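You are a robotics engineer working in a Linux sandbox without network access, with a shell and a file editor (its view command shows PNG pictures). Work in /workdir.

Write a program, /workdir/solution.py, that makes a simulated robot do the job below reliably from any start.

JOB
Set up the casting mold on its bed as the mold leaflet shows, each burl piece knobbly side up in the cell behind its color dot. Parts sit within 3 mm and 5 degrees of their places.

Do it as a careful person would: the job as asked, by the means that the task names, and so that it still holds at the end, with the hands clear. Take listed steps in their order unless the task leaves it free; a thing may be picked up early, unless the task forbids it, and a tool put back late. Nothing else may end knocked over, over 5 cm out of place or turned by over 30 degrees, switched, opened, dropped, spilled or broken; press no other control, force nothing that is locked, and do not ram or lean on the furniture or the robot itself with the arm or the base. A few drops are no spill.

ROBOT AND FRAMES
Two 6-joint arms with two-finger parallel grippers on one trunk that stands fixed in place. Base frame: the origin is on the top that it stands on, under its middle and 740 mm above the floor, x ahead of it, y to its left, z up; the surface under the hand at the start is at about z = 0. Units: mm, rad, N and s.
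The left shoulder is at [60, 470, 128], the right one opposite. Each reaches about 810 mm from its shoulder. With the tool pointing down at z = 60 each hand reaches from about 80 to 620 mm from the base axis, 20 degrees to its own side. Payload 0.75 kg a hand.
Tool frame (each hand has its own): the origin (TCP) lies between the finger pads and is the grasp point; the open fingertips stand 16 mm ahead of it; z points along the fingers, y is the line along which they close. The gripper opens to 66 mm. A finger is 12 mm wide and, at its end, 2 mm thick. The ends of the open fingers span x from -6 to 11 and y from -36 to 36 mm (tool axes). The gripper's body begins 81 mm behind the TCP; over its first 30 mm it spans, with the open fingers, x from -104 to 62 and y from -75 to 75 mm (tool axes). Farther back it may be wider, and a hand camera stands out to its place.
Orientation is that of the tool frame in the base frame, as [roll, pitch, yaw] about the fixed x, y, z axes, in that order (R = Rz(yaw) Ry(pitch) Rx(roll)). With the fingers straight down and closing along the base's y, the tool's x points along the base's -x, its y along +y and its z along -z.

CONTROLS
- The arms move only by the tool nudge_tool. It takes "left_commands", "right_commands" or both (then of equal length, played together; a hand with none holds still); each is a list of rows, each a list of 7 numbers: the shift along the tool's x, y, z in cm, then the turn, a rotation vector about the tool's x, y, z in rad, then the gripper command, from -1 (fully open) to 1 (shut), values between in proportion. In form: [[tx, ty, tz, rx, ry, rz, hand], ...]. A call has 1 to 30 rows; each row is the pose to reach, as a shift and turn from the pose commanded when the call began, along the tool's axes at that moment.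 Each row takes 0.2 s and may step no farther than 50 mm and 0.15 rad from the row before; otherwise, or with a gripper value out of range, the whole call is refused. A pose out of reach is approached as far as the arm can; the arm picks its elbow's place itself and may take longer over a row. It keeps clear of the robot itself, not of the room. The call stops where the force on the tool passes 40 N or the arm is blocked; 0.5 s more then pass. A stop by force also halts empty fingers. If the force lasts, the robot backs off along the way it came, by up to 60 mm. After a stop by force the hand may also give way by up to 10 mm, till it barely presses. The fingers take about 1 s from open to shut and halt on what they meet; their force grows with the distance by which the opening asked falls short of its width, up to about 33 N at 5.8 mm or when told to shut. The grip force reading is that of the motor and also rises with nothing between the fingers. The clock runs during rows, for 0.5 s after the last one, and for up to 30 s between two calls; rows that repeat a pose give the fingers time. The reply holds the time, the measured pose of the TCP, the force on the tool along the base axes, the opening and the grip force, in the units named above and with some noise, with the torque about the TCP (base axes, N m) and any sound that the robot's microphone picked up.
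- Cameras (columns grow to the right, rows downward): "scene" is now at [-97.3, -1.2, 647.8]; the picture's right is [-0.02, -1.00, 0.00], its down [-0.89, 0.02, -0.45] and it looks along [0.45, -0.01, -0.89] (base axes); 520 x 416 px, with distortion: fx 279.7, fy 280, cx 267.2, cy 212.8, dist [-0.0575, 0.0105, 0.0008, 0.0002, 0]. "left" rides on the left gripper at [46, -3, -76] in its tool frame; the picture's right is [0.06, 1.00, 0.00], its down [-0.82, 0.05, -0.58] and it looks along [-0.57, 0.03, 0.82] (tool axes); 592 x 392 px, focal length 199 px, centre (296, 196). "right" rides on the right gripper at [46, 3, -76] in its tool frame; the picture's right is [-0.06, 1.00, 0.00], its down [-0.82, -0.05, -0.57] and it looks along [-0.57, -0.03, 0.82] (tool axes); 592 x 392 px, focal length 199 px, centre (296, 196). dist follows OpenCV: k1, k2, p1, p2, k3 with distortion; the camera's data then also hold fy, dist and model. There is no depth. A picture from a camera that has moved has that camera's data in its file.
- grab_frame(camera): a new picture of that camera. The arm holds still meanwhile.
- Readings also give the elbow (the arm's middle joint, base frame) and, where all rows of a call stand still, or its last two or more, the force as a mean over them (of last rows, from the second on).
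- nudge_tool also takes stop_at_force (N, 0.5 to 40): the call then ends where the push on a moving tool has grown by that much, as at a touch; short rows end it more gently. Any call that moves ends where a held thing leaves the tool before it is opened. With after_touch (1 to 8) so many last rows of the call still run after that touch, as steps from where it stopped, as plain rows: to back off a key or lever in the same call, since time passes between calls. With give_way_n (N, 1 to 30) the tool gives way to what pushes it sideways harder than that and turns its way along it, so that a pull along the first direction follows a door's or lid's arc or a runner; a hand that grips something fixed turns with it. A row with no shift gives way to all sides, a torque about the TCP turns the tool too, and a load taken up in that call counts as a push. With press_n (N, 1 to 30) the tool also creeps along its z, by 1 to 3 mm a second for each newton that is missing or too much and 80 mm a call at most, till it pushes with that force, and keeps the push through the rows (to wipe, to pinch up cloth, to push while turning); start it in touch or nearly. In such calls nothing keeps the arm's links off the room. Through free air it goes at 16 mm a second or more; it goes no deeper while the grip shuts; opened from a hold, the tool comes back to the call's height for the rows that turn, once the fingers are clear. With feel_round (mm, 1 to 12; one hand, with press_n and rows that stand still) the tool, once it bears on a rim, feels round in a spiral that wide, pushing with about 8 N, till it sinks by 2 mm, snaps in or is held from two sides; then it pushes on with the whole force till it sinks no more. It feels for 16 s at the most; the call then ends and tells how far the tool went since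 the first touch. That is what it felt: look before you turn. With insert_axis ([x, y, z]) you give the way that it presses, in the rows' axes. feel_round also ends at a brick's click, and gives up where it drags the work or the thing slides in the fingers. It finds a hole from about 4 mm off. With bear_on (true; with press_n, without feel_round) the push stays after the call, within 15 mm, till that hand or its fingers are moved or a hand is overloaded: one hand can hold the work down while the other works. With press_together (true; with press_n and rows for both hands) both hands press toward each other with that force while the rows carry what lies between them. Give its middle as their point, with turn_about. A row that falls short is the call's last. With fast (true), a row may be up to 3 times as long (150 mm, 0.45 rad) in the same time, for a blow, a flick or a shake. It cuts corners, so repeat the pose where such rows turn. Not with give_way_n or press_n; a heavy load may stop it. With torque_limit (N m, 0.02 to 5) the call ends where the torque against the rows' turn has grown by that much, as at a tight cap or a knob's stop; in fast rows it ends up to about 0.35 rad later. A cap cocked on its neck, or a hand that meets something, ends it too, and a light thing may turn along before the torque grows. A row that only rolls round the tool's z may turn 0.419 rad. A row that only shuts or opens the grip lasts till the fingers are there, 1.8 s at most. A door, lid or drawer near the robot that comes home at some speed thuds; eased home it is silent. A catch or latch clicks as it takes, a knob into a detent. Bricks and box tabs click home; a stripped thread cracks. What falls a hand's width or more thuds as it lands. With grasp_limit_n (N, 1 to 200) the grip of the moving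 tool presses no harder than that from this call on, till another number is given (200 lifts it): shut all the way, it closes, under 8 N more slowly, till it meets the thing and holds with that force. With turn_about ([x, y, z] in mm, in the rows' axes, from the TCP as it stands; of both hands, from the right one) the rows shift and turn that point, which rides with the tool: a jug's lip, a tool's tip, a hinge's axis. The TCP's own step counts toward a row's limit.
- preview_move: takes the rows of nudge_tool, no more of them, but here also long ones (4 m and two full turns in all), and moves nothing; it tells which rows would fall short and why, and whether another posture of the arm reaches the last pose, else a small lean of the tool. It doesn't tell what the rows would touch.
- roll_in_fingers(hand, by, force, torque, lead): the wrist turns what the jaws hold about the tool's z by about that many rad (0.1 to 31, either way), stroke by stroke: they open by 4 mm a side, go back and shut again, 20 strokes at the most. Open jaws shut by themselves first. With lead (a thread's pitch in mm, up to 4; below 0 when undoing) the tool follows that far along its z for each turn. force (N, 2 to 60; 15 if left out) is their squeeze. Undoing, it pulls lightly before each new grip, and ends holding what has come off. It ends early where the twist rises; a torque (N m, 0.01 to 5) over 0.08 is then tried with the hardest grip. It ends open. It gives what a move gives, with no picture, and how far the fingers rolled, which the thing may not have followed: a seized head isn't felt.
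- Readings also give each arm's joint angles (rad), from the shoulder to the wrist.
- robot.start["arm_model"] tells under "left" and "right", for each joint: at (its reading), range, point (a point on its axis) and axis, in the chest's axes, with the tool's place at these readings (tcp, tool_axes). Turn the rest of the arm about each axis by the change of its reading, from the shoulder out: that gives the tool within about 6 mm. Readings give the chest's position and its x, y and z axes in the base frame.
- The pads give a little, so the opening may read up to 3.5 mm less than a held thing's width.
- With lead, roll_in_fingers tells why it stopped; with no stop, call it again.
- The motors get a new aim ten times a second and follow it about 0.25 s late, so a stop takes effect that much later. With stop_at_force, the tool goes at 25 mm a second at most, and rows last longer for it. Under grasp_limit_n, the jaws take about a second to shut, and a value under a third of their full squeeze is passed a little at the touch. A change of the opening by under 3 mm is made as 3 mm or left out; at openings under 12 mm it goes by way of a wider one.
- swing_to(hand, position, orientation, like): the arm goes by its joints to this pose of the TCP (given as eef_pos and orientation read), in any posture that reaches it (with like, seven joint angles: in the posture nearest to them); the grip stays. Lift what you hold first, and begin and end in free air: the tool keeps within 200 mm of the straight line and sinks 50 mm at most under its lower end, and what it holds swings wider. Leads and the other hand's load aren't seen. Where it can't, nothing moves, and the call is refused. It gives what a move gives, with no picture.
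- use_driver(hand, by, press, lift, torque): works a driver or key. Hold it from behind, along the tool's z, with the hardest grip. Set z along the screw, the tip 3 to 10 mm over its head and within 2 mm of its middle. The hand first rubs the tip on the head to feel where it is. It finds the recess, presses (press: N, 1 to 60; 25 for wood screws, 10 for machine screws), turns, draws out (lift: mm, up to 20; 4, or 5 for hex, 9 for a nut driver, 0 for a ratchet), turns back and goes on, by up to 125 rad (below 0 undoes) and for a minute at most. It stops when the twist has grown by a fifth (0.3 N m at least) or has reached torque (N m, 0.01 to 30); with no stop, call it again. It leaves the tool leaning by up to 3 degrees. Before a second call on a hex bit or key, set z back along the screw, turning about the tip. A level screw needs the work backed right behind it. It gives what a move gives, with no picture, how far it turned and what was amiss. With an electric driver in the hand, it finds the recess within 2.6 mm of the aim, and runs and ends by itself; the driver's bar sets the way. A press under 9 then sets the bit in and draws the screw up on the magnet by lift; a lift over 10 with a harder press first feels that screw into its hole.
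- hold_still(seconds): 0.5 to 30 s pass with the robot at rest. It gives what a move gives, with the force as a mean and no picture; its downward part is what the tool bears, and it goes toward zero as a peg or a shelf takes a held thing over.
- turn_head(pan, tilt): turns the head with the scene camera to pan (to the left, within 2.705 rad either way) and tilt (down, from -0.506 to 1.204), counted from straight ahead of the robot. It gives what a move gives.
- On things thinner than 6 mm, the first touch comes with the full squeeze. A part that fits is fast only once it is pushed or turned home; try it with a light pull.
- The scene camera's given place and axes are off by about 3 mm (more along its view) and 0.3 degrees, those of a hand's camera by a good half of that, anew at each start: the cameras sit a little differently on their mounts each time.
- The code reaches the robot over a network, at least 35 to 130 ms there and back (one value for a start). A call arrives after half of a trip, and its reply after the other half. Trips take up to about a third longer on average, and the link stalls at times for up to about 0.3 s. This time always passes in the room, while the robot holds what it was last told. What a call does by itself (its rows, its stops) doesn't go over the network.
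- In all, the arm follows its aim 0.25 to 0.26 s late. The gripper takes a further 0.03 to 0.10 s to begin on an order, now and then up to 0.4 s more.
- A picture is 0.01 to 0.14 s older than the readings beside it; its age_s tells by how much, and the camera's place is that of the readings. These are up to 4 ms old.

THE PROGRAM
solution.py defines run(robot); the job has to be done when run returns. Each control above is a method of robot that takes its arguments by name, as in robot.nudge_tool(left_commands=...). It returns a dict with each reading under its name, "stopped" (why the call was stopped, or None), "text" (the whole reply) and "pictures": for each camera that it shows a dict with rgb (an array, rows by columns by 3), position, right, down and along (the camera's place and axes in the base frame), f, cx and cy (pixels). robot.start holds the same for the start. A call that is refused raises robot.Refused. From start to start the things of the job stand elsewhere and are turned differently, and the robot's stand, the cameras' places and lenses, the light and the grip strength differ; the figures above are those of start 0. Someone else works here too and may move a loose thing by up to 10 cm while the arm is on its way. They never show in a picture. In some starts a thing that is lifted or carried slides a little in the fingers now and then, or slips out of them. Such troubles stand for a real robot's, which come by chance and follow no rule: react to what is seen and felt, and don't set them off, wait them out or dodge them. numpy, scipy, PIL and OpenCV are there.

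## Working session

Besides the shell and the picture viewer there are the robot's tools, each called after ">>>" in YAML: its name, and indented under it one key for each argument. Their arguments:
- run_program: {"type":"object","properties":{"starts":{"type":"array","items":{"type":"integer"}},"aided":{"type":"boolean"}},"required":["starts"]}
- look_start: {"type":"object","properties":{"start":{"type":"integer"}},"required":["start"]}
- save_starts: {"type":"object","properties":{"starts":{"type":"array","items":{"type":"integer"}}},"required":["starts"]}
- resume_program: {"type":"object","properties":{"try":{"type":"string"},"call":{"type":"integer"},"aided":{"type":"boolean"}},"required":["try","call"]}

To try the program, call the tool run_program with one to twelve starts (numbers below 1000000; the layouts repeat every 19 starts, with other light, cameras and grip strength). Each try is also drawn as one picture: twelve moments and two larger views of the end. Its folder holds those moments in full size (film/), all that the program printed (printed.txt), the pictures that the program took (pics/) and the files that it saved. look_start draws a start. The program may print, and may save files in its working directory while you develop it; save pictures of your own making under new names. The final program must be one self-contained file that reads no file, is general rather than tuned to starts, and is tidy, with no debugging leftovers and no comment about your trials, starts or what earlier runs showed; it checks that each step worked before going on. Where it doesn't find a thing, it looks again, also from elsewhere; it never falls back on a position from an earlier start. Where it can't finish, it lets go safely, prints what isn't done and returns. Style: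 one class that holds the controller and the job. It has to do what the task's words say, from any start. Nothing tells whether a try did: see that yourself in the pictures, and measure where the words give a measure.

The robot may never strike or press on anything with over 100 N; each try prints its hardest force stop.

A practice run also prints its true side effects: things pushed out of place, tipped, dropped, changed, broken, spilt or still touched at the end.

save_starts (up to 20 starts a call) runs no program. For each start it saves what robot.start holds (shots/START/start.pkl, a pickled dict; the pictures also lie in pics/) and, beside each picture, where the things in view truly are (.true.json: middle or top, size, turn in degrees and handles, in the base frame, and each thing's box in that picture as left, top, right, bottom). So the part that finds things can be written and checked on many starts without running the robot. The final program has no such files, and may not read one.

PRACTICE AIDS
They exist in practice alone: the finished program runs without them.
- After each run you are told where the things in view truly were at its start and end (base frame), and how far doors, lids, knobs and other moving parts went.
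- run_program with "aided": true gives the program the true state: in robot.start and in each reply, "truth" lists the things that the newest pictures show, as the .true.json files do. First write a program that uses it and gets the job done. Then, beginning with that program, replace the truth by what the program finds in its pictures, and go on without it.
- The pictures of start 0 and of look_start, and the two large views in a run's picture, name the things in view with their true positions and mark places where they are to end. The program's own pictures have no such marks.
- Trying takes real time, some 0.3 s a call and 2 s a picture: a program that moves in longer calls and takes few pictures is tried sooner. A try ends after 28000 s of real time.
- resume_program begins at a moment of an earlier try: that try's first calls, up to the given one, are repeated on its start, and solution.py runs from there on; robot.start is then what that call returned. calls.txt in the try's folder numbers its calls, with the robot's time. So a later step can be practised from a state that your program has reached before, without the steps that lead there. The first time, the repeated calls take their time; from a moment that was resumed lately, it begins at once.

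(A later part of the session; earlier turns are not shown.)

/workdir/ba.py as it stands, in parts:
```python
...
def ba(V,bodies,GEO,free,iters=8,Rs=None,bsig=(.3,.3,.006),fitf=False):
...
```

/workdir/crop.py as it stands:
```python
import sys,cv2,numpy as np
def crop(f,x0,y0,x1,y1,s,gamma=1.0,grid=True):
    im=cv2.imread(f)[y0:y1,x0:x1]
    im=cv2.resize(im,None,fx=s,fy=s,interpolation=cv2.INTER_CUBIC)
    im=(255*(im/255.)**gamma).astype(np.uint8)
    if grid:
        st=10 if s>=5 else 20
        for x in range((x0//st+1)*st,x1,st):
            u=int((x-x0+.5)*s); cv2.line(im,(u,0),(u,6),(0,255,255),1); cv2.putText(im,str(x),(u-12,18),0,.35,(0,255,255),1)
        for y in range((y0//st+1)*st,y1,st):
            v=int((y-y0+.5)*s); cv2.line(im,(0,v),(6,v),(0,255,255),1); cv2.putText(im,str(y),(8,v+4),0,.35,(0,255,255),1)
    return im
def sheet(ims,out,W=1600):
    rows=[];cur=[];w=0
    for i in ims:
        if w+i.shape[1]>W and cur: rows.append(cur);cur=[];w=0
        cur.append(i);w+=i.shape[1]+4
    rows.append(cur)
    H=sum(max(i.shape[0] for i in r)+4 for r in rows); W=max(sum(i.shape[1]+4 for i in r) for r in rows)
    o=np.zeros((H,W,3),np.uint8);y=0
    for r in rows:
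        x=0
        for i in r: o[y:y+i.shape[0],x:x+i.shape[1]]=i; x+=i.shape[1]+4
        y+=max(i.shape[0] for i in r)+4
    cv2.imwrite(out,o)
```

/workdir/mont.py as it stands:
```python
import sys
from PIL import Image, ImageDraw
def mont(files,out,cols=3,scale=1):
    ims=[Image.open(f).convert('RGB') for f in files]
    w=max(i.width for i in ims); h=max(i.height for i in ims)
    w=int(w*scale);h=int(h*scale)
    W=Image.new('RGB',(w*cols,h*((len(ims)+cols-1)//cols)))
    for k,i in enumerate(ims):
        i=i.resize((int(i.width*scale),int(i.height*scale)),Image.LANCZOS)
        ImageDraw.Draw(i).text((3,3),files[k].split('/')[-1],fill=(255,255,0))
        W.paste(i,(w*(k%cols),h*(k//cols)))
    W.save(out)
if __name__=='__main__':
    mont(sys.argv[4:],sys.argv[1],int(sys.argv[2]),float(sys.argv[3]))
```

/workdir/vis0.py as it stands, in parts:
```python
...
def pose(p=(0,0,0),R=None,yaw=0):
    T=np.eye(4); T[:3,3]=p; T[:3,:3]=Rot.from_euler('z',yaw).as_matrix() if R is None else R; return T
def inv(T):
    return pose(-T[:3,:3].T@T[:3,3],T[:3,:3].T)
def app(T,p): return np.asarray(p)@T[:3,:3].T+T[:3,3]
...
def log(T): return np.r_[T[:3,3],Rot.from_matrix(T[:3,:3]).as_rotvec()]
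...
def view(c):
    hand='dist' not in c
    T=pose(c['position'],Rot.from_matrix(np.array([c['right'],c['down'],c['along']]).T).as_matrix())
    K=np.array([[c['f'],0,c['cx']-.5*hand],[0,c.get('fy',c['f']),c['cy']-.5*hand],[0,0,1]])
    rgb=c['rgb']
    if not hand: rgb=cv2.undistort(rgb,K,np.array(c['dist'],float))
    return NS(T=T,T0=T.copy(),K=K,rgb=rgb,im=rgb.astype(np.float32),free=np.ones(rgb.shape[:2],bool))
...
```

View /workdir/tmp/a.png

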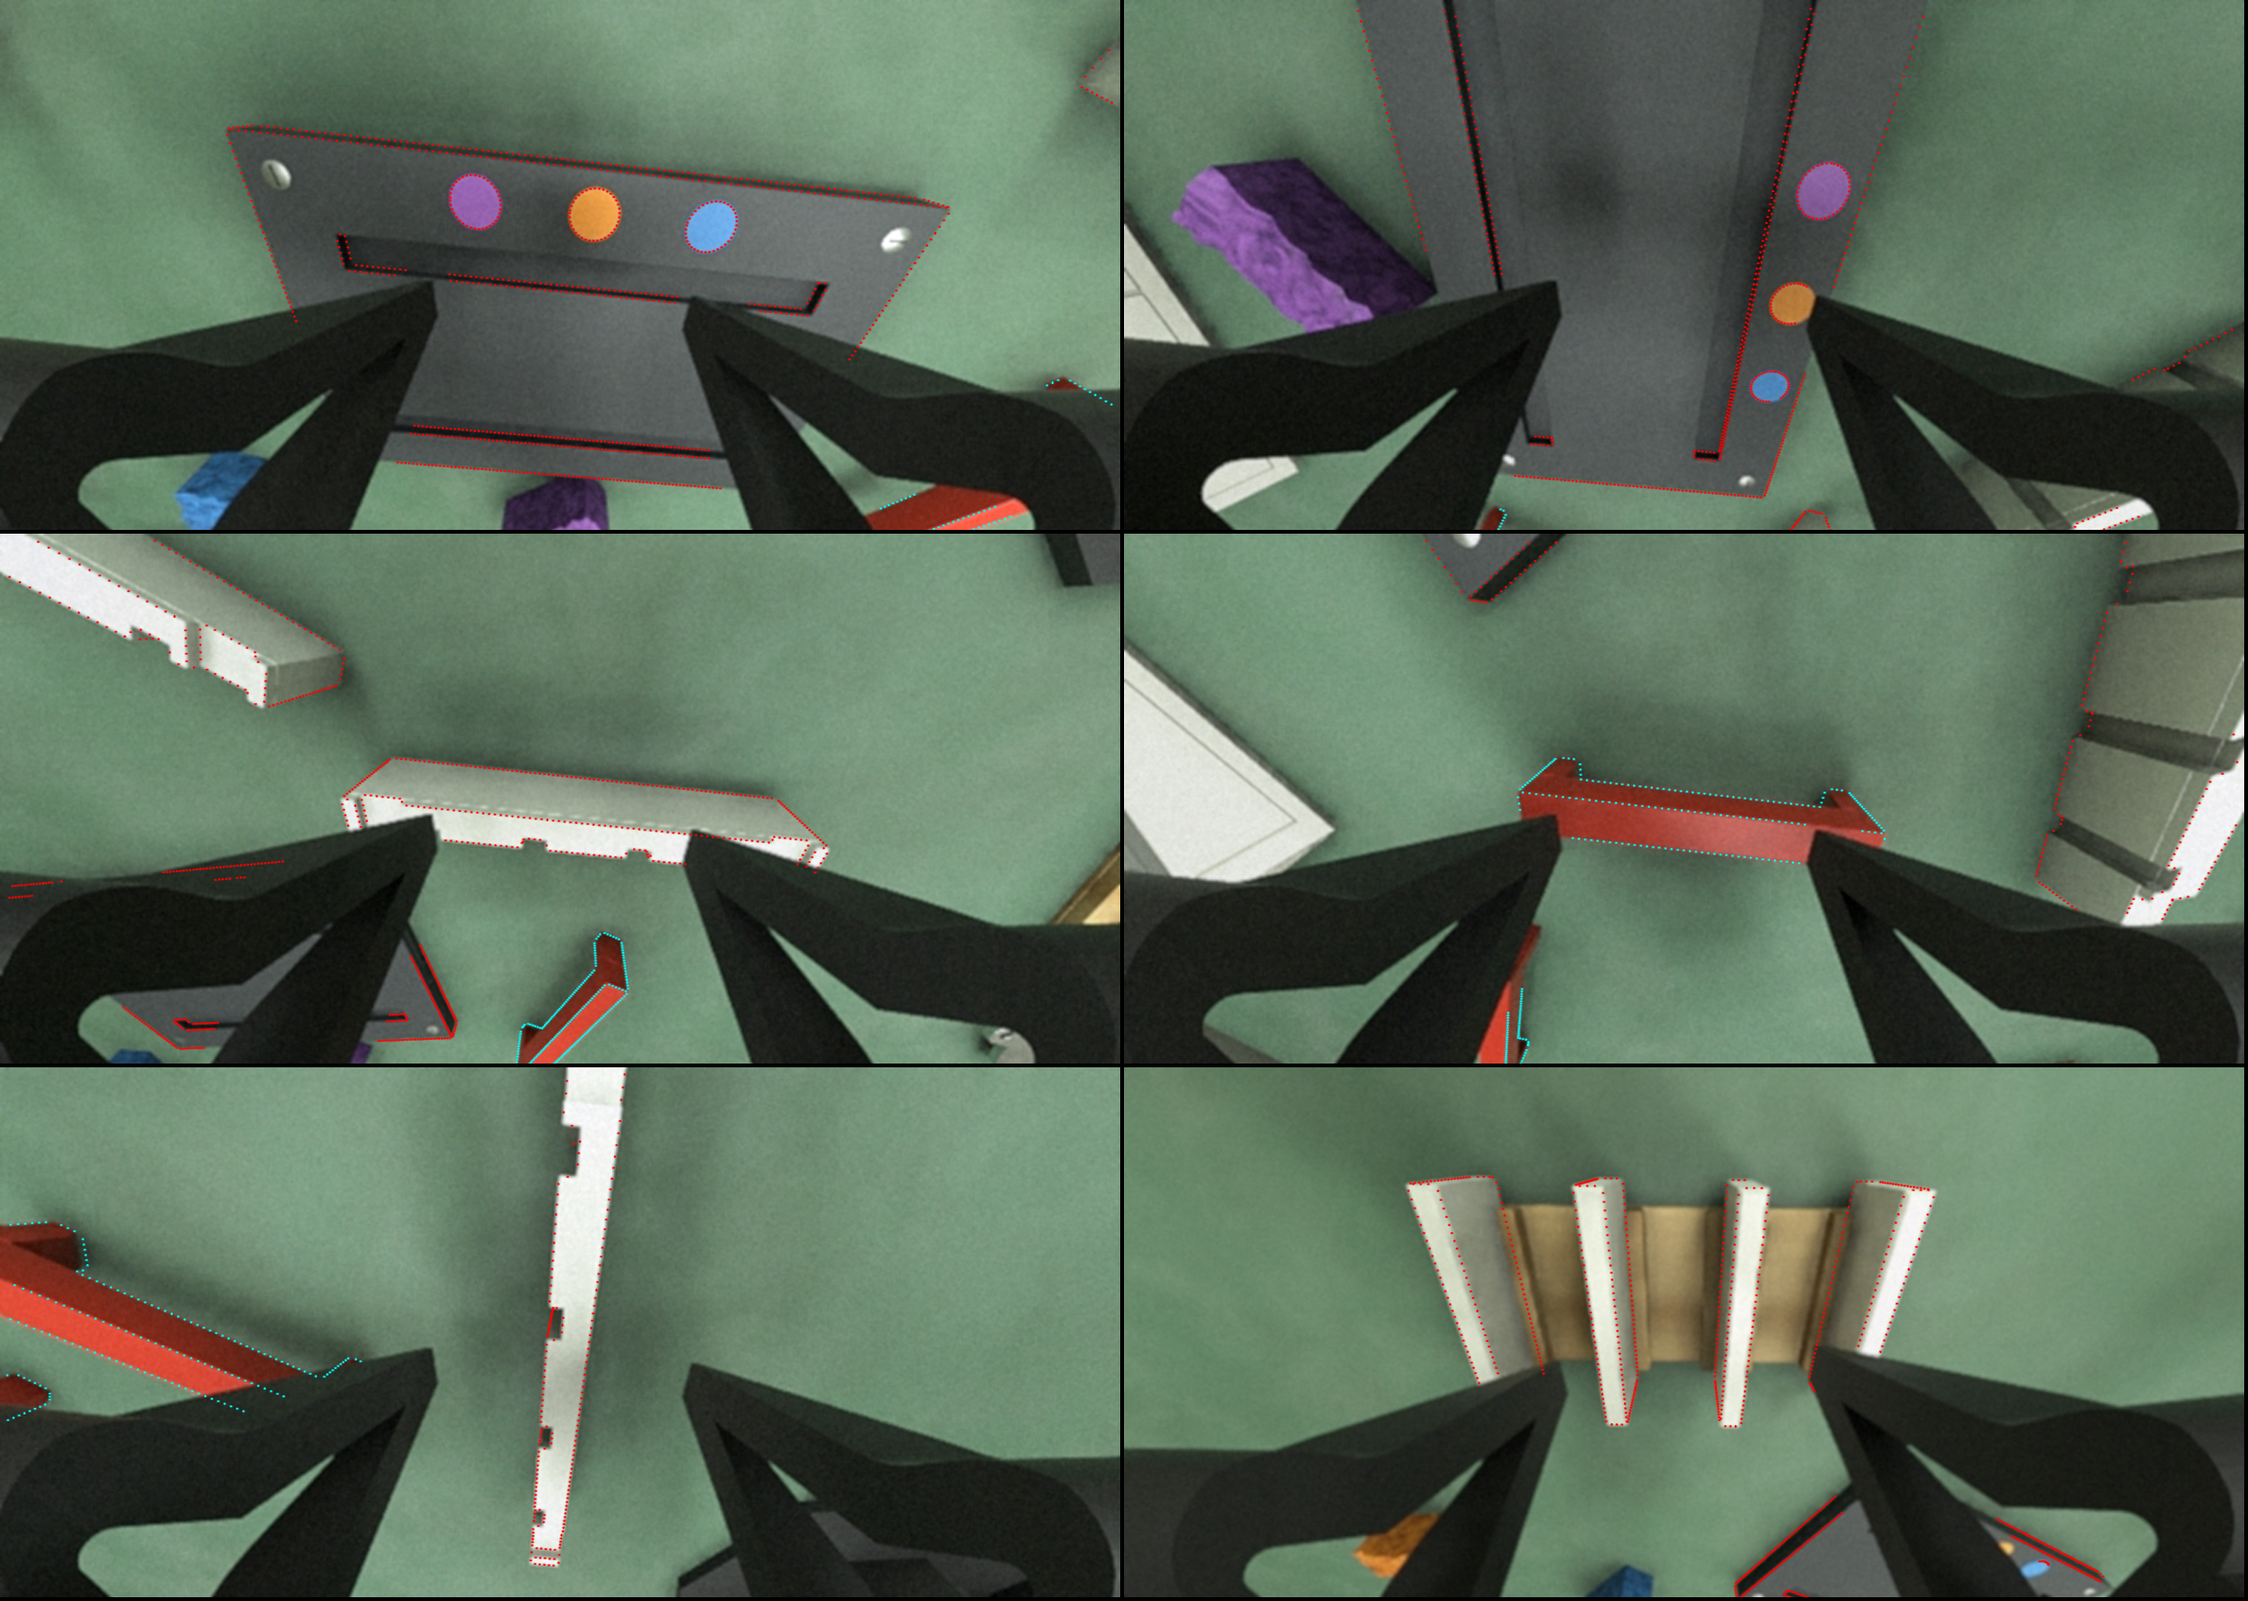

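```bash
cd /workdir
cat > kin0.py <<'EOF'
from vis0 import *
JI=[0,1,3,4,5,6]
def RR(o): return Rot.from_euler('xyz',o).as_matrix()
def arm(start,h):
    m=start['arm_model'][h]
    ax=np.array(m['axis'])[JI]; ax/=np.linalg.norm(ax,axis=1)[:,None]
    return NS(at=np.array(m['at'])[JI],rng=np.array(m['range'])[JI],pt=np.array(m['point'])[JI]+(0,0,128),ax=ax,T=pose(np.array(m['tcp'])+(0,0,128),Rot.from_matrix(np.array(m['tool_axes']).T).as_matrix()))
def fk(a,q,full=False):
    T=np.eye(4); pts=[];axs=[]
    for p,w,d in zip(a.pt,a.ax,q-a.at):
        pts.append(app(T,p)); axs.append(T[:3,:3]@w)
        R=cv2.Rodrigues(w*d)[0]; T=T@pose(p-R@p,R)
    T=T@a.T; axs=np.array(axs); pts=np.array(pts)
    J=np.vstack([np.cross(axs,T[:3,3]-pts).T,axs.T])
    return (T,J,pts,axs) if full else (T,J)
def diff(A,B): return np.r_[A[:3,3]-B[:3,3],cv2.Rodrigues(A[:3,:3]@B[:3,:3].T)[0].ravel()]
def ik(a,T,q):
    q=np.array(q,float)
    for _ in range(30):
        F,J=fk(a,q); d=np.linalg.solve(J,diff(T,F)); q+=d/max(1,np.abs(d).max()/.4)
        if np.abs(d).max()<1e-7: break
    return q
def rd(r,h): return pose(r[h+'_eef_pos'],RR(r[h+'_orientation']))
def rq(r,h): return np.array(r[h+'_joint angles'])[JI]
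EOF
cat > t3.py <<'EOF'
from kin0 import *
import pickle
st=pickle.load(open('shots/0/start.pkl','rb'))
L=pickle.load(open('runs/004_start0/log.pkl','rb'))
for h in ('left','right'):
    a=arm(st,h)
    print(np.linalg.norm(np.diff(np.vstack([a.pt,a.T[:3,3]]),axis=0),axis=1))
    E=np.array([diff(rd(r,h),fk(a,rq(r,h))[0])*[1,1,1,57.3,57.3,57.3] for t,r in L if t=='go'])
    print(E.mean(0),E.std(0),np.abs(E).max(0))
    E=np.array([(ik(a,rd(r,h),rq(r,h))-rq(r,h))*1000 for t,r in L if t=='go'])
    print(E.mean(0),E.std(0))
# mount
last=None
for t,r in L:
    if t=='go': last=r
    elif t!='scene':
        h,c=list(r['pictures'].items())[0]; print(h,log(inv(rd(last,h))@view(c).T)*[1,1,1,57.3,57.3,57.3],c['age_s'],r['taken'])
EOF
python3 t3.py
```

```text
[ 48.   305.91 200.05  99.91 104.72  95.02]
[ 0.02 -0.02  0.01 -0.   -0.02 -0.01] [0.3  0.26 0.32 0.06 0.05 0.06] [0.83 0.61 0.94 0.12 0.11 0.12]
[-0.02 -0.   -0.06 -0.15 -0.18 -0.18] [0.82 0.76 1.18 0.85 0.98 1.17]
[ 48.   305.84 200.03 100.05 104.81  95.01]
[ 0.06 -0.02  0.1  -0.02  0.   -0.04] [0.2  0.19 0.27 0.06 0.05 0.04] [0.49 0.46 0.69 0.14 0.11 0.14]
[-0.13  0.23 -0.52 -0.17  0.54  0.48] [0.62 0.81 0.87 0.81 0.79 0.78]
left [ 45.5   -3.5  -76.28 -28.06 -26.47  83.54] 0.128 
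left [ 45.48  -3.25 -76.29 -28.12 -26.49  83.64] 0.13 
left [ 45.94  -3.1  -76.39 -28.08 -26.42  83.64] 0.131 
left [ 46.1   -2.21 -76.41 -28.11 -26.48  83.58] 0.111 
left [ 46.07  -2.17 -76.43 -28.14 -26.39  83.53] 0.113 
left [ 46.82  -3.39 -76.24 -28.02 -26.42  83.53] 0.114 
left [ 45.99  -3.36 -75.48 -28.12 -26.41  83.63] 0.117 
left [ 45.74  -3.27 -75.82 -28.19 -26.42  83.58] 0.105 
left [ 45.79  -3.15 -76.02 -28.12 -26.43  83.63] 0.127 
left [ 45.53  -3.03 -76.42 -28.15 -26.52  83.56] 0.136 
left [ 46.45  -3.84 -76.6  -28.06 -26.46  83.52] 0.125 
left [ 45.79  -1.41 -75.98 -28.36 -26.55  83.9 ] 0.106 
left [ 45.62  -2.66 -76.3  -28.13 -26.48  83.63] 0.108 
left [ 46.2   -3.47 -76.54 -28.08 -26.45  83.52] 0.111 
right [ 46.35   1.86 -76.11 -26.9  -28.57  90.11] 0.131 
right [ 45.64   3.34 -76.31 -26.89 -28.53  90.23] 0.101 
right [ 45.69   2.08 -76.29 -26.93 -28.46  90.13] 0.126 
right [ 46.75   2.03 -76.11 -26.93 -28.49  90.13] 0.128 
right [ 46.27   2.16 -76.02 -26.82 -28.58  90.13] 0.12 
```

```bash
cd /workdir; cat > dev0.py <<'EOF'
from kin0 import *
import pickle,time
DOWN=RR([np.pi,0,np.pi])
def Rz(a): return Rot.from_euler('z',a,degrees=True).as_matrix()
def Ry(a): return Rot.from_euler('y',a,degrees=True).as_matrix()
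def Rx(a): return Rot.from_euler('x',a,degrees=True).as_matrix()
class Dev:
    def __init__(s,robot):
        s.robot=robot; s.r=robot.start; s.log=[]; s.A={h:arm(robot.start,h) for h in ('left','right')}
        s.C={h:rd(s.r,h) for h in s.A}; s.g={h:-1 for h in s.A}; s.start=robot.start
    def rec(s,tag,h,r):
        if 'left_eef_pos' in r: s.r=r
        s.log.append(dict(tag=tag,h=h,r=r,C=s.C[h].copy(),last=s.r)); return r
    def swing(s,h,T):
        r=s.robot.swing_to(hand=h,position=list(T[:3,3]),orientation=list(Rot.from_matrix(T[:3,:3]).as_euler('xyz'))); s.C[h]=T; return s.rec('swing',h,r)
    def rows(s,h,Ts,tag='go',**kw):
        rows=[list(log(inv(s.C[h])@T)*[.1,.1,.1,1,1,1])+[s.g[h]] for T in Ts]
        r=s.robot.nudge_tool(**{h+'_commands':rows},**kw); s.C[h]=Ts[-1]
        if r['stopped']: print('STOP',r['stopped'])
        return s.rec(tag,h,r)
    def go(s,h,T,tag='go',step=30,extra=0):
        d=log(inv(s.C[h])@T); m=int(max(1,np.ceil(np.linalg.norm(d[:3])/step),np.ceil(np.linalg.norm(d[3:])/.13)))
        return s.rows(h,[s.C[h]@exp(d*(i+1)/m) for i in range(m)]+[T]*extra,tag)
    def hold(s,h,t,tag='hold'): return s.rec(tag,h,s.robot.hold_still(seconds=t))
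    def pic(s,h,tag='pic',cam=None): return s.rec(tag,h,s.robot.grab_frame(camera=cam or h))
    def save(s): pickle.dump((s.start,s.log),open('log.pkl','wb'))
EOF
cat > solution.py <<'EOF'
import sys; sys.path.insert(0,'/workdir')
from dev0 import *
def run(robot):
    d=Dev(robot); rng=np.random.default_rng(0)
    park={'left':pose((250,330,250),DOWN),'right':pose((250,-330,250),DOWN)}
    for h in park: d.swing(h,park[h])
    d.pic('left','scene','scene')
    for h in ('left','right'):
        a=d.A[h]
        T=pose((300,30,120),DOWN); d.go(h,T)
        for t in (.5,.5,1,2,4,8): d.hold(h,t)
        q0=ik(a,T,rq(d.r,h))
        per=np.array([40,52,64,44,56,48]); amp=np.array([.02,.03,.04,.04,.04,.04])
        for k in range(130):
            tri=np.arcsin(np.sin(2*np.pi*k/per))*2/np.pi
            d.go(h,fk(a,q0+amp*tri)[0],'tri')
        for k in range(16):
            yaw=[0,0,0,0,-45,-90,-90,-90,-45,0,45,90,90,90,45,0][k]
            T=pose((300+rng.uniform(-60,40),30+rng.uniform(-70,70),rng.uniform(75,170)),Rz(yaw)@Rx(rng.uniform(-8,8))@Ry(rng.uniform(-8,8))@DOWN)
            d.go(h,T); d.hold(h,1); d.pic(h)
        d.go(h,park[h])
    d.save()
EOF
```

```text
(no output)
```

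>>> run_program:
  starts: [0,7,4]

```text
start 0: the program ran to its end; ended at 376 s after 375 calls; force stops 0; side effects: none; picture: runs/005_start0/film.png
truly, at the start (base frame, mm): slotted side wall middle [106.0, 113.0, 23.0], turned -127.0 degrees; red clamp yoke middle [501.0, 302.0, 20.0], turned 134.0 degrees; slotted side wall middle [214.0, 269.0, 23.0], turned -102.0 degrees; red clamp yoke middle [349.0, 245.0, 20.0], turned -125.0 degrees; white mold divider middle [179.0, -144.0, 25.0], turned -61.0 degrees; white mold divider middle [200.0, -183.0, 25.0], turned -61.0 degrees; white mold divider middle [221.0, -222.0, 25.0], turned -61.0 degrees; white mold divider middle [242.0, -260.0, 25.0], turned -61.0 degrees; blue burl piece middle [429.0, -136.0, 17.0], turned -101.0 degrees; orange burl piece middle [423.0, -270.0, 17.0], turned -146.0 degrees; purple burl piece middle [417.0, 51.0, 17.0], turned -141.0 degrees; divider holder middle [211.0, -202.0, 8.0], turned -61.0 degrees; mold leaflet middle [593.0, -26.0, 133.0], turned -90.0 degrees
truly, at the end (base frame, mm): slotted side wall middle [106.0, 113.0, 23.0], turned -127.0 degrees; red clamp yoke middle [501.0, 302.0, 20.0], turned 134.0 degrees; slotted side wall middle [214.0, 269.0, 23.0], turned -102.0 degrees; red clamp yoke middle [349.0, 245.0, 20.0], turned -125.0 degrees; white mold divider middle [179.0, -144.0, 25.0], turned -61.0 degrees; white mold divider middle [200.0, -183.0, 25.0], turned -61.0 degrees; white mold divider middle [221.0, -222.0, 25.0], turned -61.0 degrees; white mold divider middle [242.0, -260.0, 25.0], turned -61.0 degrees; blue burl piece middle [429.0, -136.0, 17.0], turned -101.0 degrees; orange burl piece middle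 [423.0, -270.0, 17.0], turned -146.0 degrees; purple burl piece middle [417.0, 51.0, 17.0], turned -141.0 degrees; divider holder middle [211.0, -202.0, 8.0], turned -61.0 degrees; white oil strainer middle [303.0, 540.0, 21.0], turned -90.0 degrees; red exhaust valve middle [303.0, 585.0, 17.0], turned -90.0 degrees; small steel washer middle [245.0, 605.0, 21.0], turned -90.0 degrees; flat middle plate middle [414.0, 575.0, 15.0], turned -90.0 degrees

start 7: the program ran to its end; ended at 365 s after 375 calls; force stops 0; side effects: none; picture: runs/005_start7/film.png
truly, at the start (base frame, mm): slotted side wall middle [195.0, -41.0, 23.0], turned 81.0 degrees; red clamp yoke middle [447.0, 259.0, 20.0], turned -104.0 degrees; slotted side wall middle [159.0, 201.0, 23.0], turned 126.0 degrees; red clamp yoke middle [426.0, 129.0, 20.0], turned 148.0 degrees; white mold divider middle [280.0, -262.0, 25.0], turned -118.0 degrees; white mold divider middle [259.0, -301.0, 25.0], turned -118.0 degrees; white mold divider middle [239.0, -340.0, 25.0], turned -118.0 degrees; white mold divider middle [218.0, -379.0, 25.0], turned -118.0 degrees; blue burl piece middle [435.0, -265.0, 17.0], turned 99.0 degrees; orange burl piece middle [457.0, -333.0, 17.0], turned 102.0 degrees; purple burl piece middle [428.0, -209.0, 17.0], turned -65.0 degrees; flat middle plate middle [414.0, 475.0, 15.0], turned -90.0 degrees; plate rest middle [410.0, 475.0, 6.0], turned -90.0 degrees; white oil strainer middle [303.0, 440.0, 21.0], turned -90.0 degrees; red exhaust valve middle [303.0, 485.0, 17.0], turned -90.0 degrees; short green vane middle [303.0, 530.0, 20.0], turned 0.0 degrees
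truly, at the end (base frame, mm): slotted side wall middle [196.0, -40.0, 23.0], turned 83.0 degrees; red clamp yoke middle [447.0, 259.0, 20.0], turned -104.0 degrees; slotted side wall middle [159.0, 201.0, 23.0], turned 126.0 degrees; red clamp yoke middle [426.0, 129.0, 20.0], turned 148.0 degrees; white mold divider middle [280.0, -262.0, 25.0], turned -118.0 degrees; white mold divider middle [259.0, -301.0, 25.0], turned -118.0 degrees; white mold divider middle [239.0, -340.0, 25.0], turned -118.0 degrees; white mold divider middle [218.0, -379.0, 25.0], turned -118.0 degrees; blue burl piece middle [435.0, -265.0, 17.0], turned 99.0 degrees; orange burl piece middle [457.0, -333.0, 17.0], turned 102.0 degrees; purple burl piece middle [428.0, -209.0, 17.0], turned -65.0 degrees; divider holder middle [249.0, -321.0, 8.0], turned -118.0 degrees; white oil strainer middle [303.0, 440.0, 21.0], turned -90.0 degrees; red exhaust valve middle [303.0, 485.0, 17.0], turned -90.0 degrees; small steel washer middle [245.0, 505.0, 21.0], turned -90.0 degrees; short green vane middle [303.0, 530.0, 20.0], turned 0.0 degrees

start 4: the program ran to its end; ended at 361 s after 375 calls; force stops 0; side effects: none; picture: runs/005_start4/film.png
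truly, at the start (base frame, mm): slotted side wall middle [258.0, 218.0, 23.0], turned -79.0 degrees; red clamp yoke middle [487.0, 367.0, 20.0], turned -46.0 degrees; slotted side wall middle [139.0, 72.0, 23.0], turned -109.0 degrees; red clamp yoke middle [384.0, 81.0, 20.0], turned 159.0 degrees; white mold divider middle [102.0, -56.0, 25.0], turned -87.0 degrees; white mold divider middle [105.0, -100.0, 25.0], turned -87.0 degrees; white mold divider middle [107.0, -144.0, 25.0], turned -87.0 degrees; white mold divider middle [110.0, -188.0, 25.0], turned -87.0 degrees; blue burl piece middle [402.0, -266.0, 17.0], turned -88.0 degrees; orange burl piece middle [210.0, -369.0, 17.0], turned 146.0 degrees; purple burl piece middle [360.0, -114.0, 17.0], turned 143.0 degrees; mold leaflet middle [523.0, 65.0, 133.0], turned -90.0 degrees; divider holder middle [106.0, -122.0, 8.0], turned -87.0 degrees
truly, at the end (base frame, mm): slotted side wall middle [258.0, 218.0, 23.0], turned -79.0 degrees; red clamp yoke middle [487.0, 367.0, 20.0], turned -46.0 degrees; slotted side wall middle [139.0, 72.0, 23.0], turned -109.0 degrees; red clamp yoke middle [384.0, 81.0, 20.0], turned 159.0 degrees; white mold divider middle [102.0, -56.0, 25.0], turned -87.0 degrees; white mold divider middle [105.0, -100.0, 25.0], turned -87.0 degrees; white mold divider middle [107.0, -144.0, 25.0], turned -87.0 degrees; white mold divider middle [110.0, -188.0, 25.0], turned -87.0 degrees; blue burl piece middle [402.0, -266.0, 17.0], turned -88.0 degrees; orange burl piece middle [210.0, -369.0, 17.0], turned 146.0 degrees; purple burl piece middle [360.0, -114.0, 17.0], turned 143.0 degrees; white oil strainer middle [253.0, 490.0, 21.0], turned -90.0 degrees; red exhaust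 valve middle [253.0, 535.0, 17.0], turned -90.0 degrees; divider holder middle [106.0, -122.0, 8.0], turned -87.0 degrees; flat middle plate middle [364.0, 525.0, 15.0], turned -90.0 degrees; small steel washer middle [195.0, 555.0, 21.0], turned -90.0 degrees
```

```bash
cd /workdir; cat > plot.py <<'EOF'
import numpy as np,cv2
CL=[(200,0,0),(0,0,220),(0,150,0),(0,140,220),(160,0,160),(120,120,0),(0,0,0)]
def plot(series,title='',w=520,h=260,line=True):
    im=np.full((h,w,3),255,np.uint8)
    X=np.concatenate([np.asarray(s[0],float) for s in series]);Y=np.concatenate([np.asarray(s[1],float) for s in series])
    x0,x1,y0,y1=X.min(),X.max()+1e-9,Y.min(),Y.max()+1e-9
    f=lambda x,y:np.c_[45+(np.asarray(x)-x0)/(x1-x0)*(w-55),h-20-(np.asarray(y)-y0)/(y1-y0)*(h-40)].round().astype(np.int32)
    for y in np.linspace(y0,y1,5):
        p=f([x0,x1],[y,y]); cv2.line(im,tuple(p[0]),tuple(p[1]),(225,225,225)); cv2.putText(im,'%.3g'%y,(0,p[0,1]+4),0,.38,(0,0,0))
    for x in np.linspace(x0,x1,5):
        p=f([x,x],[y0,y1]); cv2.line(im,tuple(p[0]),tuple(p[1]),(225,225,225)); cv2.putText(im,'%.3g'%x,(p[0,0]-14,h-5),0,.38,(0,0,0))
    for s,c in zip(series,CL*5):
        p=f(*s)
        if line: cv2.polylines(im,[p],False,c,1,cv2.LINE_AA)
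        for q in p: cv2.circle(im,tuple(q),2 if not line else 1,c,-1)
    cv2.putText(im,title,(50,13),0,.45,(0,0,0)); return im
EOF
cat > t4.py <<'EOF'
from dev0 import *
from plot import plot
from crop import sheet
ims=[]
for s,h in ((0,'left'),(7,'right')):
    st,L=pickle.load(open(f'runs/005_start{s}/log.pkl','rb')); a=arm(st,h)
    L=[e for e in L if e['h']==h]
    k=[i for i,e in enumerate(L) if e['tag']=='go'][0]
    for e in [L[0]]+L[k:k+7]: print(e['tag'],e['r']['time'],diff(rd(e['r'],h),e['C'])*[1,1,1,57.3,57.3,57.3],e['r'][h+'_wrist_force'])
    T=[e for e in L if e['tag']=='tri']
    Q=np.array([ik(a,rd(e['r'],h),rq(e['r'],h)) for e in T]); C=np.array([ik(a,e['C'],rq(e['r'],h)) for e in T])
    for j in range(6): ims.append(plot([(np.arange(len(Q)),(C[:,j]-C[0,j])*1e3),(np.arange(len(Q)),(Q[:,j]-C[0,j])*1e3),(np.arange(len(Q)),(C[:,j]-Q[:,j])*1e3)],f'{s} {h} j{j}'))
sheet(ims,'tmp/a.png',1600)
EOF
python3 t4.py
```

```text
swing 1.7 [ 0.5  -1.4  -3.1   0.49  0.69 -0.21] [4.1, -4.0, 4.3]
go 6.3 [-0.7   4.1  -7.8   1.01  0.51 -0.32] [-6.0, 10.9, -2.0]
hold 7.4 [-0.3   3.5  -7.9   1.01  0.51 -0.32] [-6.5, 10.5, -2.1]
hold 8.5 [-0.3   3.3  -7.8   1.01  0.51 -0.32] [-4.9, 9.5, -2.9]
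hold 10.1 [-0.2   3.1  -7.7   1.01  0.51 -0.32] [-5.6, 9.0, -1.1]
hold 12.7 [-0.4   3.1  -7.5   1.01  0.51 -0.32] [-3.0, 7.7, -1.3]
hold 17.3 [-0.3   2.7  -7.5   0.89  0.51 -0.32] [-4.4, 6.0, -0.7]
hold 25.9 [-0.1   2.3  -7.6   1.01  0.51 -0.32] [-2.4, 3.3, -0.6]
swing 2.6 [ 2.8   0.8  -3.1  -0.49  0.4  -0.09] [5.0, 2.9, 2.7]
go 185.6 [-1.5  -1.8  -6.1  -1.12  0.34  0.03] [-7.6, -14.3, -3.3]
hold 186.7 [-1.4  -1.4  -6.1  -1.12  0.34  0.03] [-7.5, -13.7, -2.6]
hold 187.8 [-1.4  -1.3  -6.1  -1.12  0.34  0.03] [-6.6, -14.0, -2.5]
hold 189.3 [-1.3  -1.1  -6.   -1.12  0.34  0.03] [-6.7, -12.4, -2.9]
hold 192.0 [-1.3  -1.   -6.   -1.12  0.34  0.03] [-5.5, -10.5, -1.7]
hold 196.6 [-1.3  -0.8  -6.2  -1.12  0.34  0.03] [-4.2, -8.3, -0.7]
hold 205.1 [-1.3  -0.9  -7.   -1.12  0.4   0.03] [-2.0, -4.9, -0.7]
```

View /workdir/tmp/a.png

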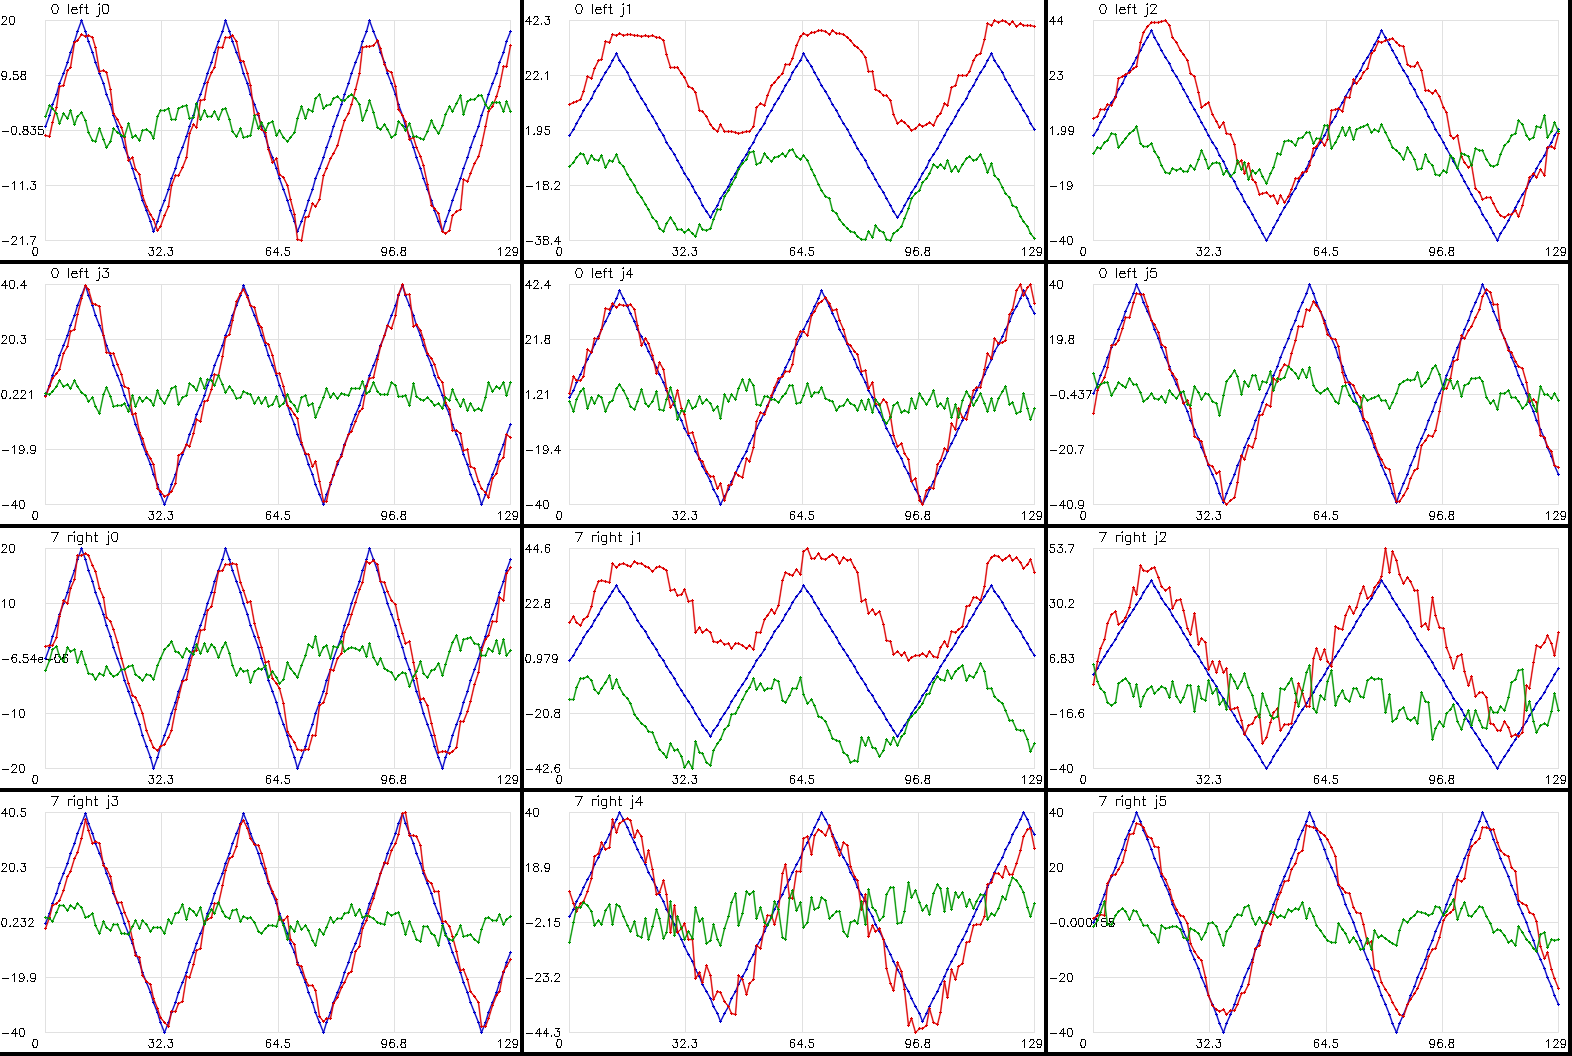

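```bash
cd /workdir; cat > t4.py <<'EOF'
from dev0 import *
from plot import plot
from crop import sheet
ims=[]
for s,h in ((0,'left'),(7,'right'),(4,'left')):
    st,L=pickle.load(open(f'runs/005_start{s}/log.pkl','rb')); a=arm(st,h)
    T=[e for e in L if e['tag']=='tri' and e['h']==h]
    E=np.array([diff(rd(e['r'],h),e['C'])*[1,1,1,57.3,57.3,57.3] for e in T]); n=np.arange(len(E))
    F=np.array([e['r'][h+'_wrist_force'] for e in T])
    ims+=[plot([(n,E[:,j]) for j in range(3)],f'{s} {h} pos err'),plot([(n,E[:,j]) for j in range(3,6)],'rot err'),plot([(n,F[:,j]) for j in range(3)],'force')]
    D=np.diff(E,axis=0); print(D.std(0),[np.corrcoef(D[1:,j],D[:-1,j])[0,1].round(2) for j in range(6)], np.diff([e['r']['time'] for e in T]).mean())
    Q=np.array([rq(e['r'],h) for e in T]); print((np.diff(Q,axis=0)[:24].T*1000).round().astype(int))
sheet(ims,'tmp/a.png',1600)
EOF
python3 t4.py
```

```text
[0.7  0.73 1.27 0.25 0.19 0.17] [np.float64(-0.11), np.float64(-0.21), np.float64(0.24), np.float64(-0.1), np.float64(-0.34), np.float64(-0.15)] 0.8186046511627908
[[  0   2   3   4   0   3   0   5   0   2   0   0   0  -2  -5   0   0  -3  -6   0  -1  -2  -5   0]
 [  0   2   0   3   5   0   6   0   1   5   0   4   0   0   0   0   0   0   0   0   0   0   0  -2]
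 [  0   2   0   4   0   1   4   5   0   2   0   2   8   6   0   1   0   0   0   0   0  -5  -2  -3]
 [  3   4   2   0   7   1   7   2   4   7   3   0  -7   0   0 -10  -6  -1   0  -4  -5  -4  -1  -7]
 [  7   0   0   1   9   0   7  -2   2   9   0   0   0   2   0   0   0  -2  -5  -7   0   0  -6  -7]
 [  9   1   2   4   8   2   0   4   5   0   5   4   0   0  -4  -7   0  -3  -4  -2  -7  -1  -2  -7]]
[0.67 0.66 1.54 0.25 0.18 0.16] [np.float64(-0.14), np.float64(-0.37), np.float64(0.11), np.float64(-0.21), np.float64(-0.31), np.float64(-0.19)] 0.8031007751937984
[[  0   0   1   4   3   0   2   2   3   0   0   0  -1   0  -4  -2  -3  -2   0  -3  -2  -2  -3  -4]
 [ -2   0   0   2   2   3   7   2   0   0   0   5   0   2   0   0   0   0   0   0   0   0   0   0]
 [ 18   0   1   9   5   0  -5   5   2   4   8  -1   8   0  -1   0   0   0  -7   0  -2  -9   0   5]
 [  4   5   2   1   2   5   4   3   2   5   9  -5  -4  -1   0  -9   0  -4  -5  -3  -2  -4  -1  -7]
 [ -9   0   5  -2   4   7   7  -2   4  -2   2   8  -2   2   2   2   0  -9   3  -3  -7   4  -6 -12]
 [  0   0   2  10   4   0   1   2   5   7   0   4   0  -2  -2  -3  -2   0 -10  -2  -4  -3  -4  -1]]
[0.7  0.65 1.15 0.21 0.22 0.17] [np.float64(0.11), np.float64(-0.09), np.float64(0.4), np.float64(0.01), np.float64(-0.32), np.float64(-0.28)] 0.7782945736434109
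[[  0   3   0   2   2   3   0   2   5   0   0   0  -2   0  -3  -2  -3  -2   0  -7   0   0   0  -4]
 [  2   0   3   0   4   0   8   0   0   0   2   2   5   0   0   0   0   0   0   0  -2   0   0   0]
 [  1   2   2   2   0   8   0   0   4   3   2   5   0   7   0   0   0   0   0   0  -1 -13   0   0]
 [  0   1   6   3   5   0   7   0   2   9   5   0  -7   0  -2 -10   0  -2  -7   0  -5  -4  -8   0]
 [  6  -2   2   0   8  -5  12   0   0   2   2   5   2   0   2   1  -1  -6  -5   0  -2   2  -2  -8]
 [  0   1   4   2  10   4   1   0   4   0   9  -2   2  -2  -4  -1  -4  -3   0  -6  -8   0   0  -4]]
```

View /workdir/tmp/a.png

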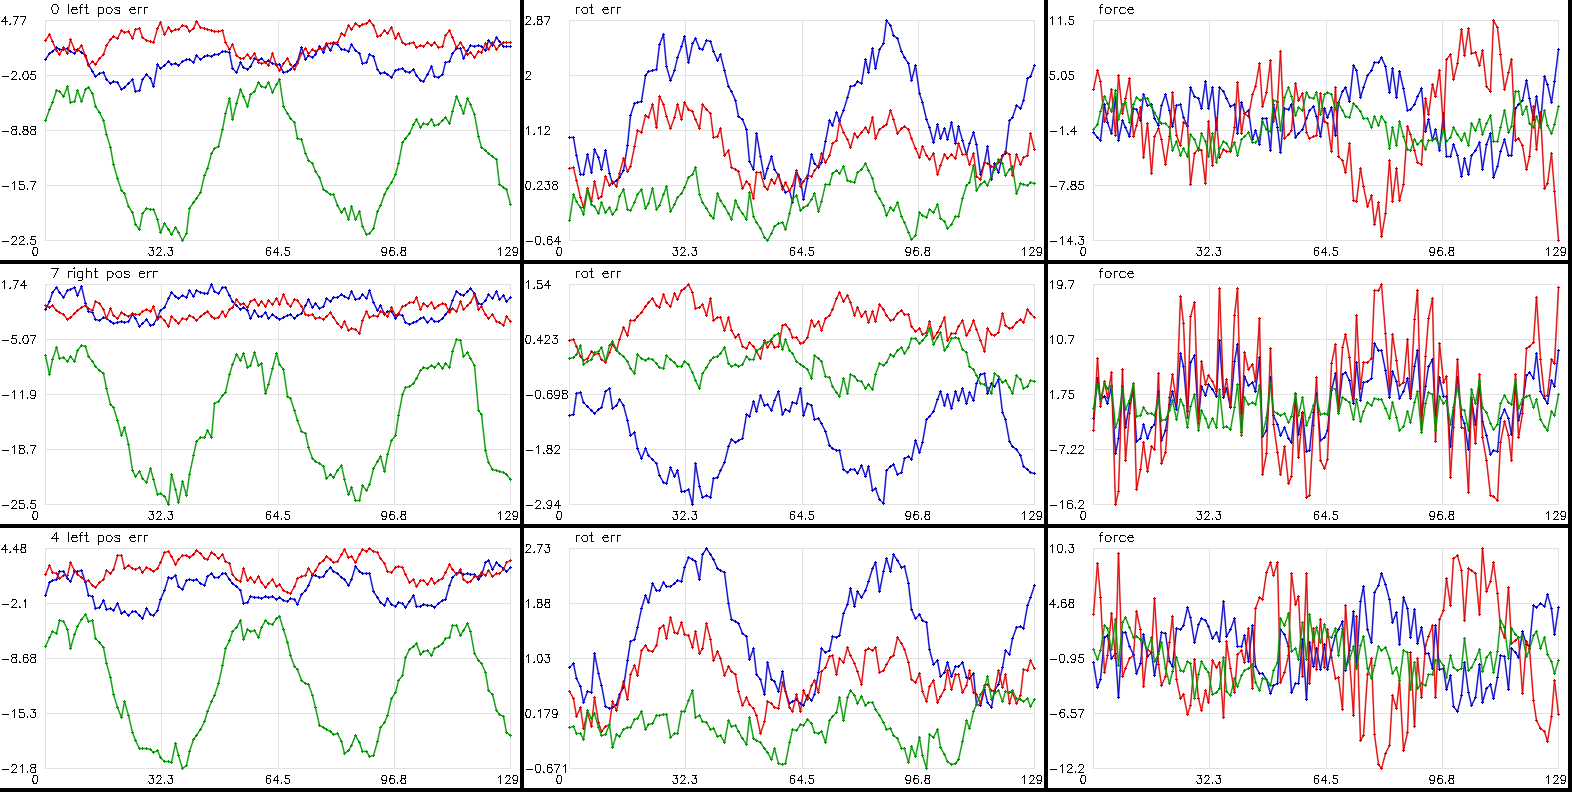

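```bash
cd /workdir; cat > solution.py <<'EOF'
import sys; sys.path.insert(0,'/workdir')
from dev0 import *
def run(robot):
    d=Dev(robot); rng=np.random.default_rng(0)
    park={'left':pose((250,330,250),DOWN),'right':pose((250,-330,250),DOWN)}
    for h in park: d.swing(h,park[h])
    h='left'
    T=pose((300,30,140),DOWN); d.go(h,T); d.hold(h,3)
    def step(dx): return pose(d.C[h][:3,3]+dx,d.C[h][:3,:3])
    for k in range(15): d.rows(h,[d.C[h]],'zero')
    for k in range(15): d.rows(h,[d.C[h]]*4,'zero4')
    for k in range(30): d.rows(h,[step((.1,.075,0))],'tiny')
    for k in range(30): d.rows(h,[step((.4,.3,0))],'small')
    for k in range(30): d.rows(h,[step((-.4,-.3,0))]*3,'small3')
    for k in range(30): d.swing(h,step((.4,.3,0)))
    for k in range(30): d.rows(h,[step((-.4,-.3,0))],'force',stop_at_force=39)
    for k in range(30): d.rows(h,[step((0,0,-.5))],'down')
    for k in range(20): d.rows(h,[step((0,0,-.5*i)) for i in (1,2,3,4)],'down4')
    d.go(h,park[h])
    d.save()
EOF
cat > t4.py <<'EOF'
from dev0 import *
from plot import plot
from crop import sheet
import sys
ims=[];h='left'
st,L=pickle.load(open(sys.argv[1]+'/log.pkl','rb')); a=arm(st,h)
T=L[4:-1]; n=np.arange(len(T))
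E=np.array([diff(rd(e['r'],h),T[0]['C'])*[1,1,1,57.3,57.3,57.3] for e in T]); C=np.array([diff(e['C'],T[0]['C']) for e in T]); F=np.array([e['r'][h+'_wrist_force'] for e in T])
A=np.array([[.8,.6,0],[.6,-.8,0],[0,0,1]]).T
ims=[plot([(n,(X[:,:3]@A)[:,j]) for X in (C,E)],nm,1600,300) for j,nm in enumerate(('tangent','radial'))]+[plot([(n,(E-C)[:,2])],'z err',1600,200),plot([(n,E[:,j]) for j in (3,4,5)],'rot',1600,250),plot([(n,(F@A)[:,j]) for j in range(3)],'force',1600,250)]
sheet(ims,'tmp/a.png',1700)
print([(T[i]['tag'],i,T[i]['r']['time']) for i in range(len(T)) if T[i]['tag']!=T[i-1]['tag']])
EOF
```

```text
(no output)
```

>>> run_program:
  starts: [0]

```text
start 0: the program ran to its end; ended at 231 s after 235 calls; force stops 0; side effects: none; picture: runs/006_start0/film.png
truly, at the start (base frame, mm): slotted side wall middle [106.0, 113.0, 23.0], turned -127.0 degrees; red clamp yoke middle [501.0, 302.0, 20.0], turned 134.0 degrees; slotted side wall middle [214.0, 269.0, 23.0], turned -102.0 degrees; red clamp yoke middle [349.0, 245.0, 20.0], turned -125.0 degrees; white mold divider middle [179.0, -144.0, 25.0], turned -61.0 degrees; white mold divider middle [200.0, -183.0, 25.0], turned -61.0 degrees; white mold divider middle [221.0, -222.0, 25.0], turned -61.0 degrees; white mold divider middle [242.0, -260.0, 25.0], turned -61.0 degrees; blue burl piece middle [429.0, -136.0, 17.0], turned -101.0 degrees; orange burl piece middle [423.0, -270.0, 17.0], turned -146.0 degrees; purple burl piece middle [417.0, 51.0, 17.0], turned -141.0 degrees; divider holder middle [211.0, -202.0, 8.0], turned -61.0 degrees; mold leaflet middle [593.0, -26.0, 133.0], turned -90.0 degrees
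truly, at the end (base frame, mm): slotted side wall middle [106.0, 113.0, 23.0], turned -127.0 degrees; red clamp yoke middle [501.0, 302.0, 20.0], turned 134.0 degrees; slotted side wall middle [214.0, 269.0, 23.0], turned -102.0 degrees; red clamp yoke middle [349.0, 245.0, 20.0], turned -125.0 degrees; white mold divider middle [179.0, -144.0, 25.0], turned -61.0 degrees; white mold divider middle [200.0, -183.0, 25.0], turned -61.0 degrees; white mold divider middle [221.0, -222.0, 25.0], turned -61.0 degrees; white mold divider middle [242.0, -260.0, 25.0], turned -61.0 degrees; blue burl piece middle [429.0, -136.0, 17.0], turned -101.0 degrees; orange burl piece middle [423.0, -270.0, 17.0], turned -146.0 degrees; purple burl piece middle [417.0, 51.0, 17.0], turned -141.0 degrees; divider holder middle [211.0, -202.0, 8.0], turned -61.0 degrees; white oil strainer middle [303.0, 540.0, 21.0], turned -90.0 degrees; red exhaust valve middle [303.0, 585.0, 17.0], turned -90.0 degrees; small steel washer middle [245.0, 605.0, 21.0], turned -90.0 degrees; flat middle plate middle [414.0, 575.0, 15.0], turned -90.0 degrees
```

```bash
cd /workdir; python3 t4.py runs/006_start0
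```

```text
[('zero', 0, 10.4), ('zero4', 15, 23.0), ('tiny', 30, 43.4), ('small', 60, 67.5), ('small3', 90, 92.2), ('swing', 120, 128.0), ('force', 150, 152.2), ('down', 180, 176.4), ('down4', 210, 201.2)]
```

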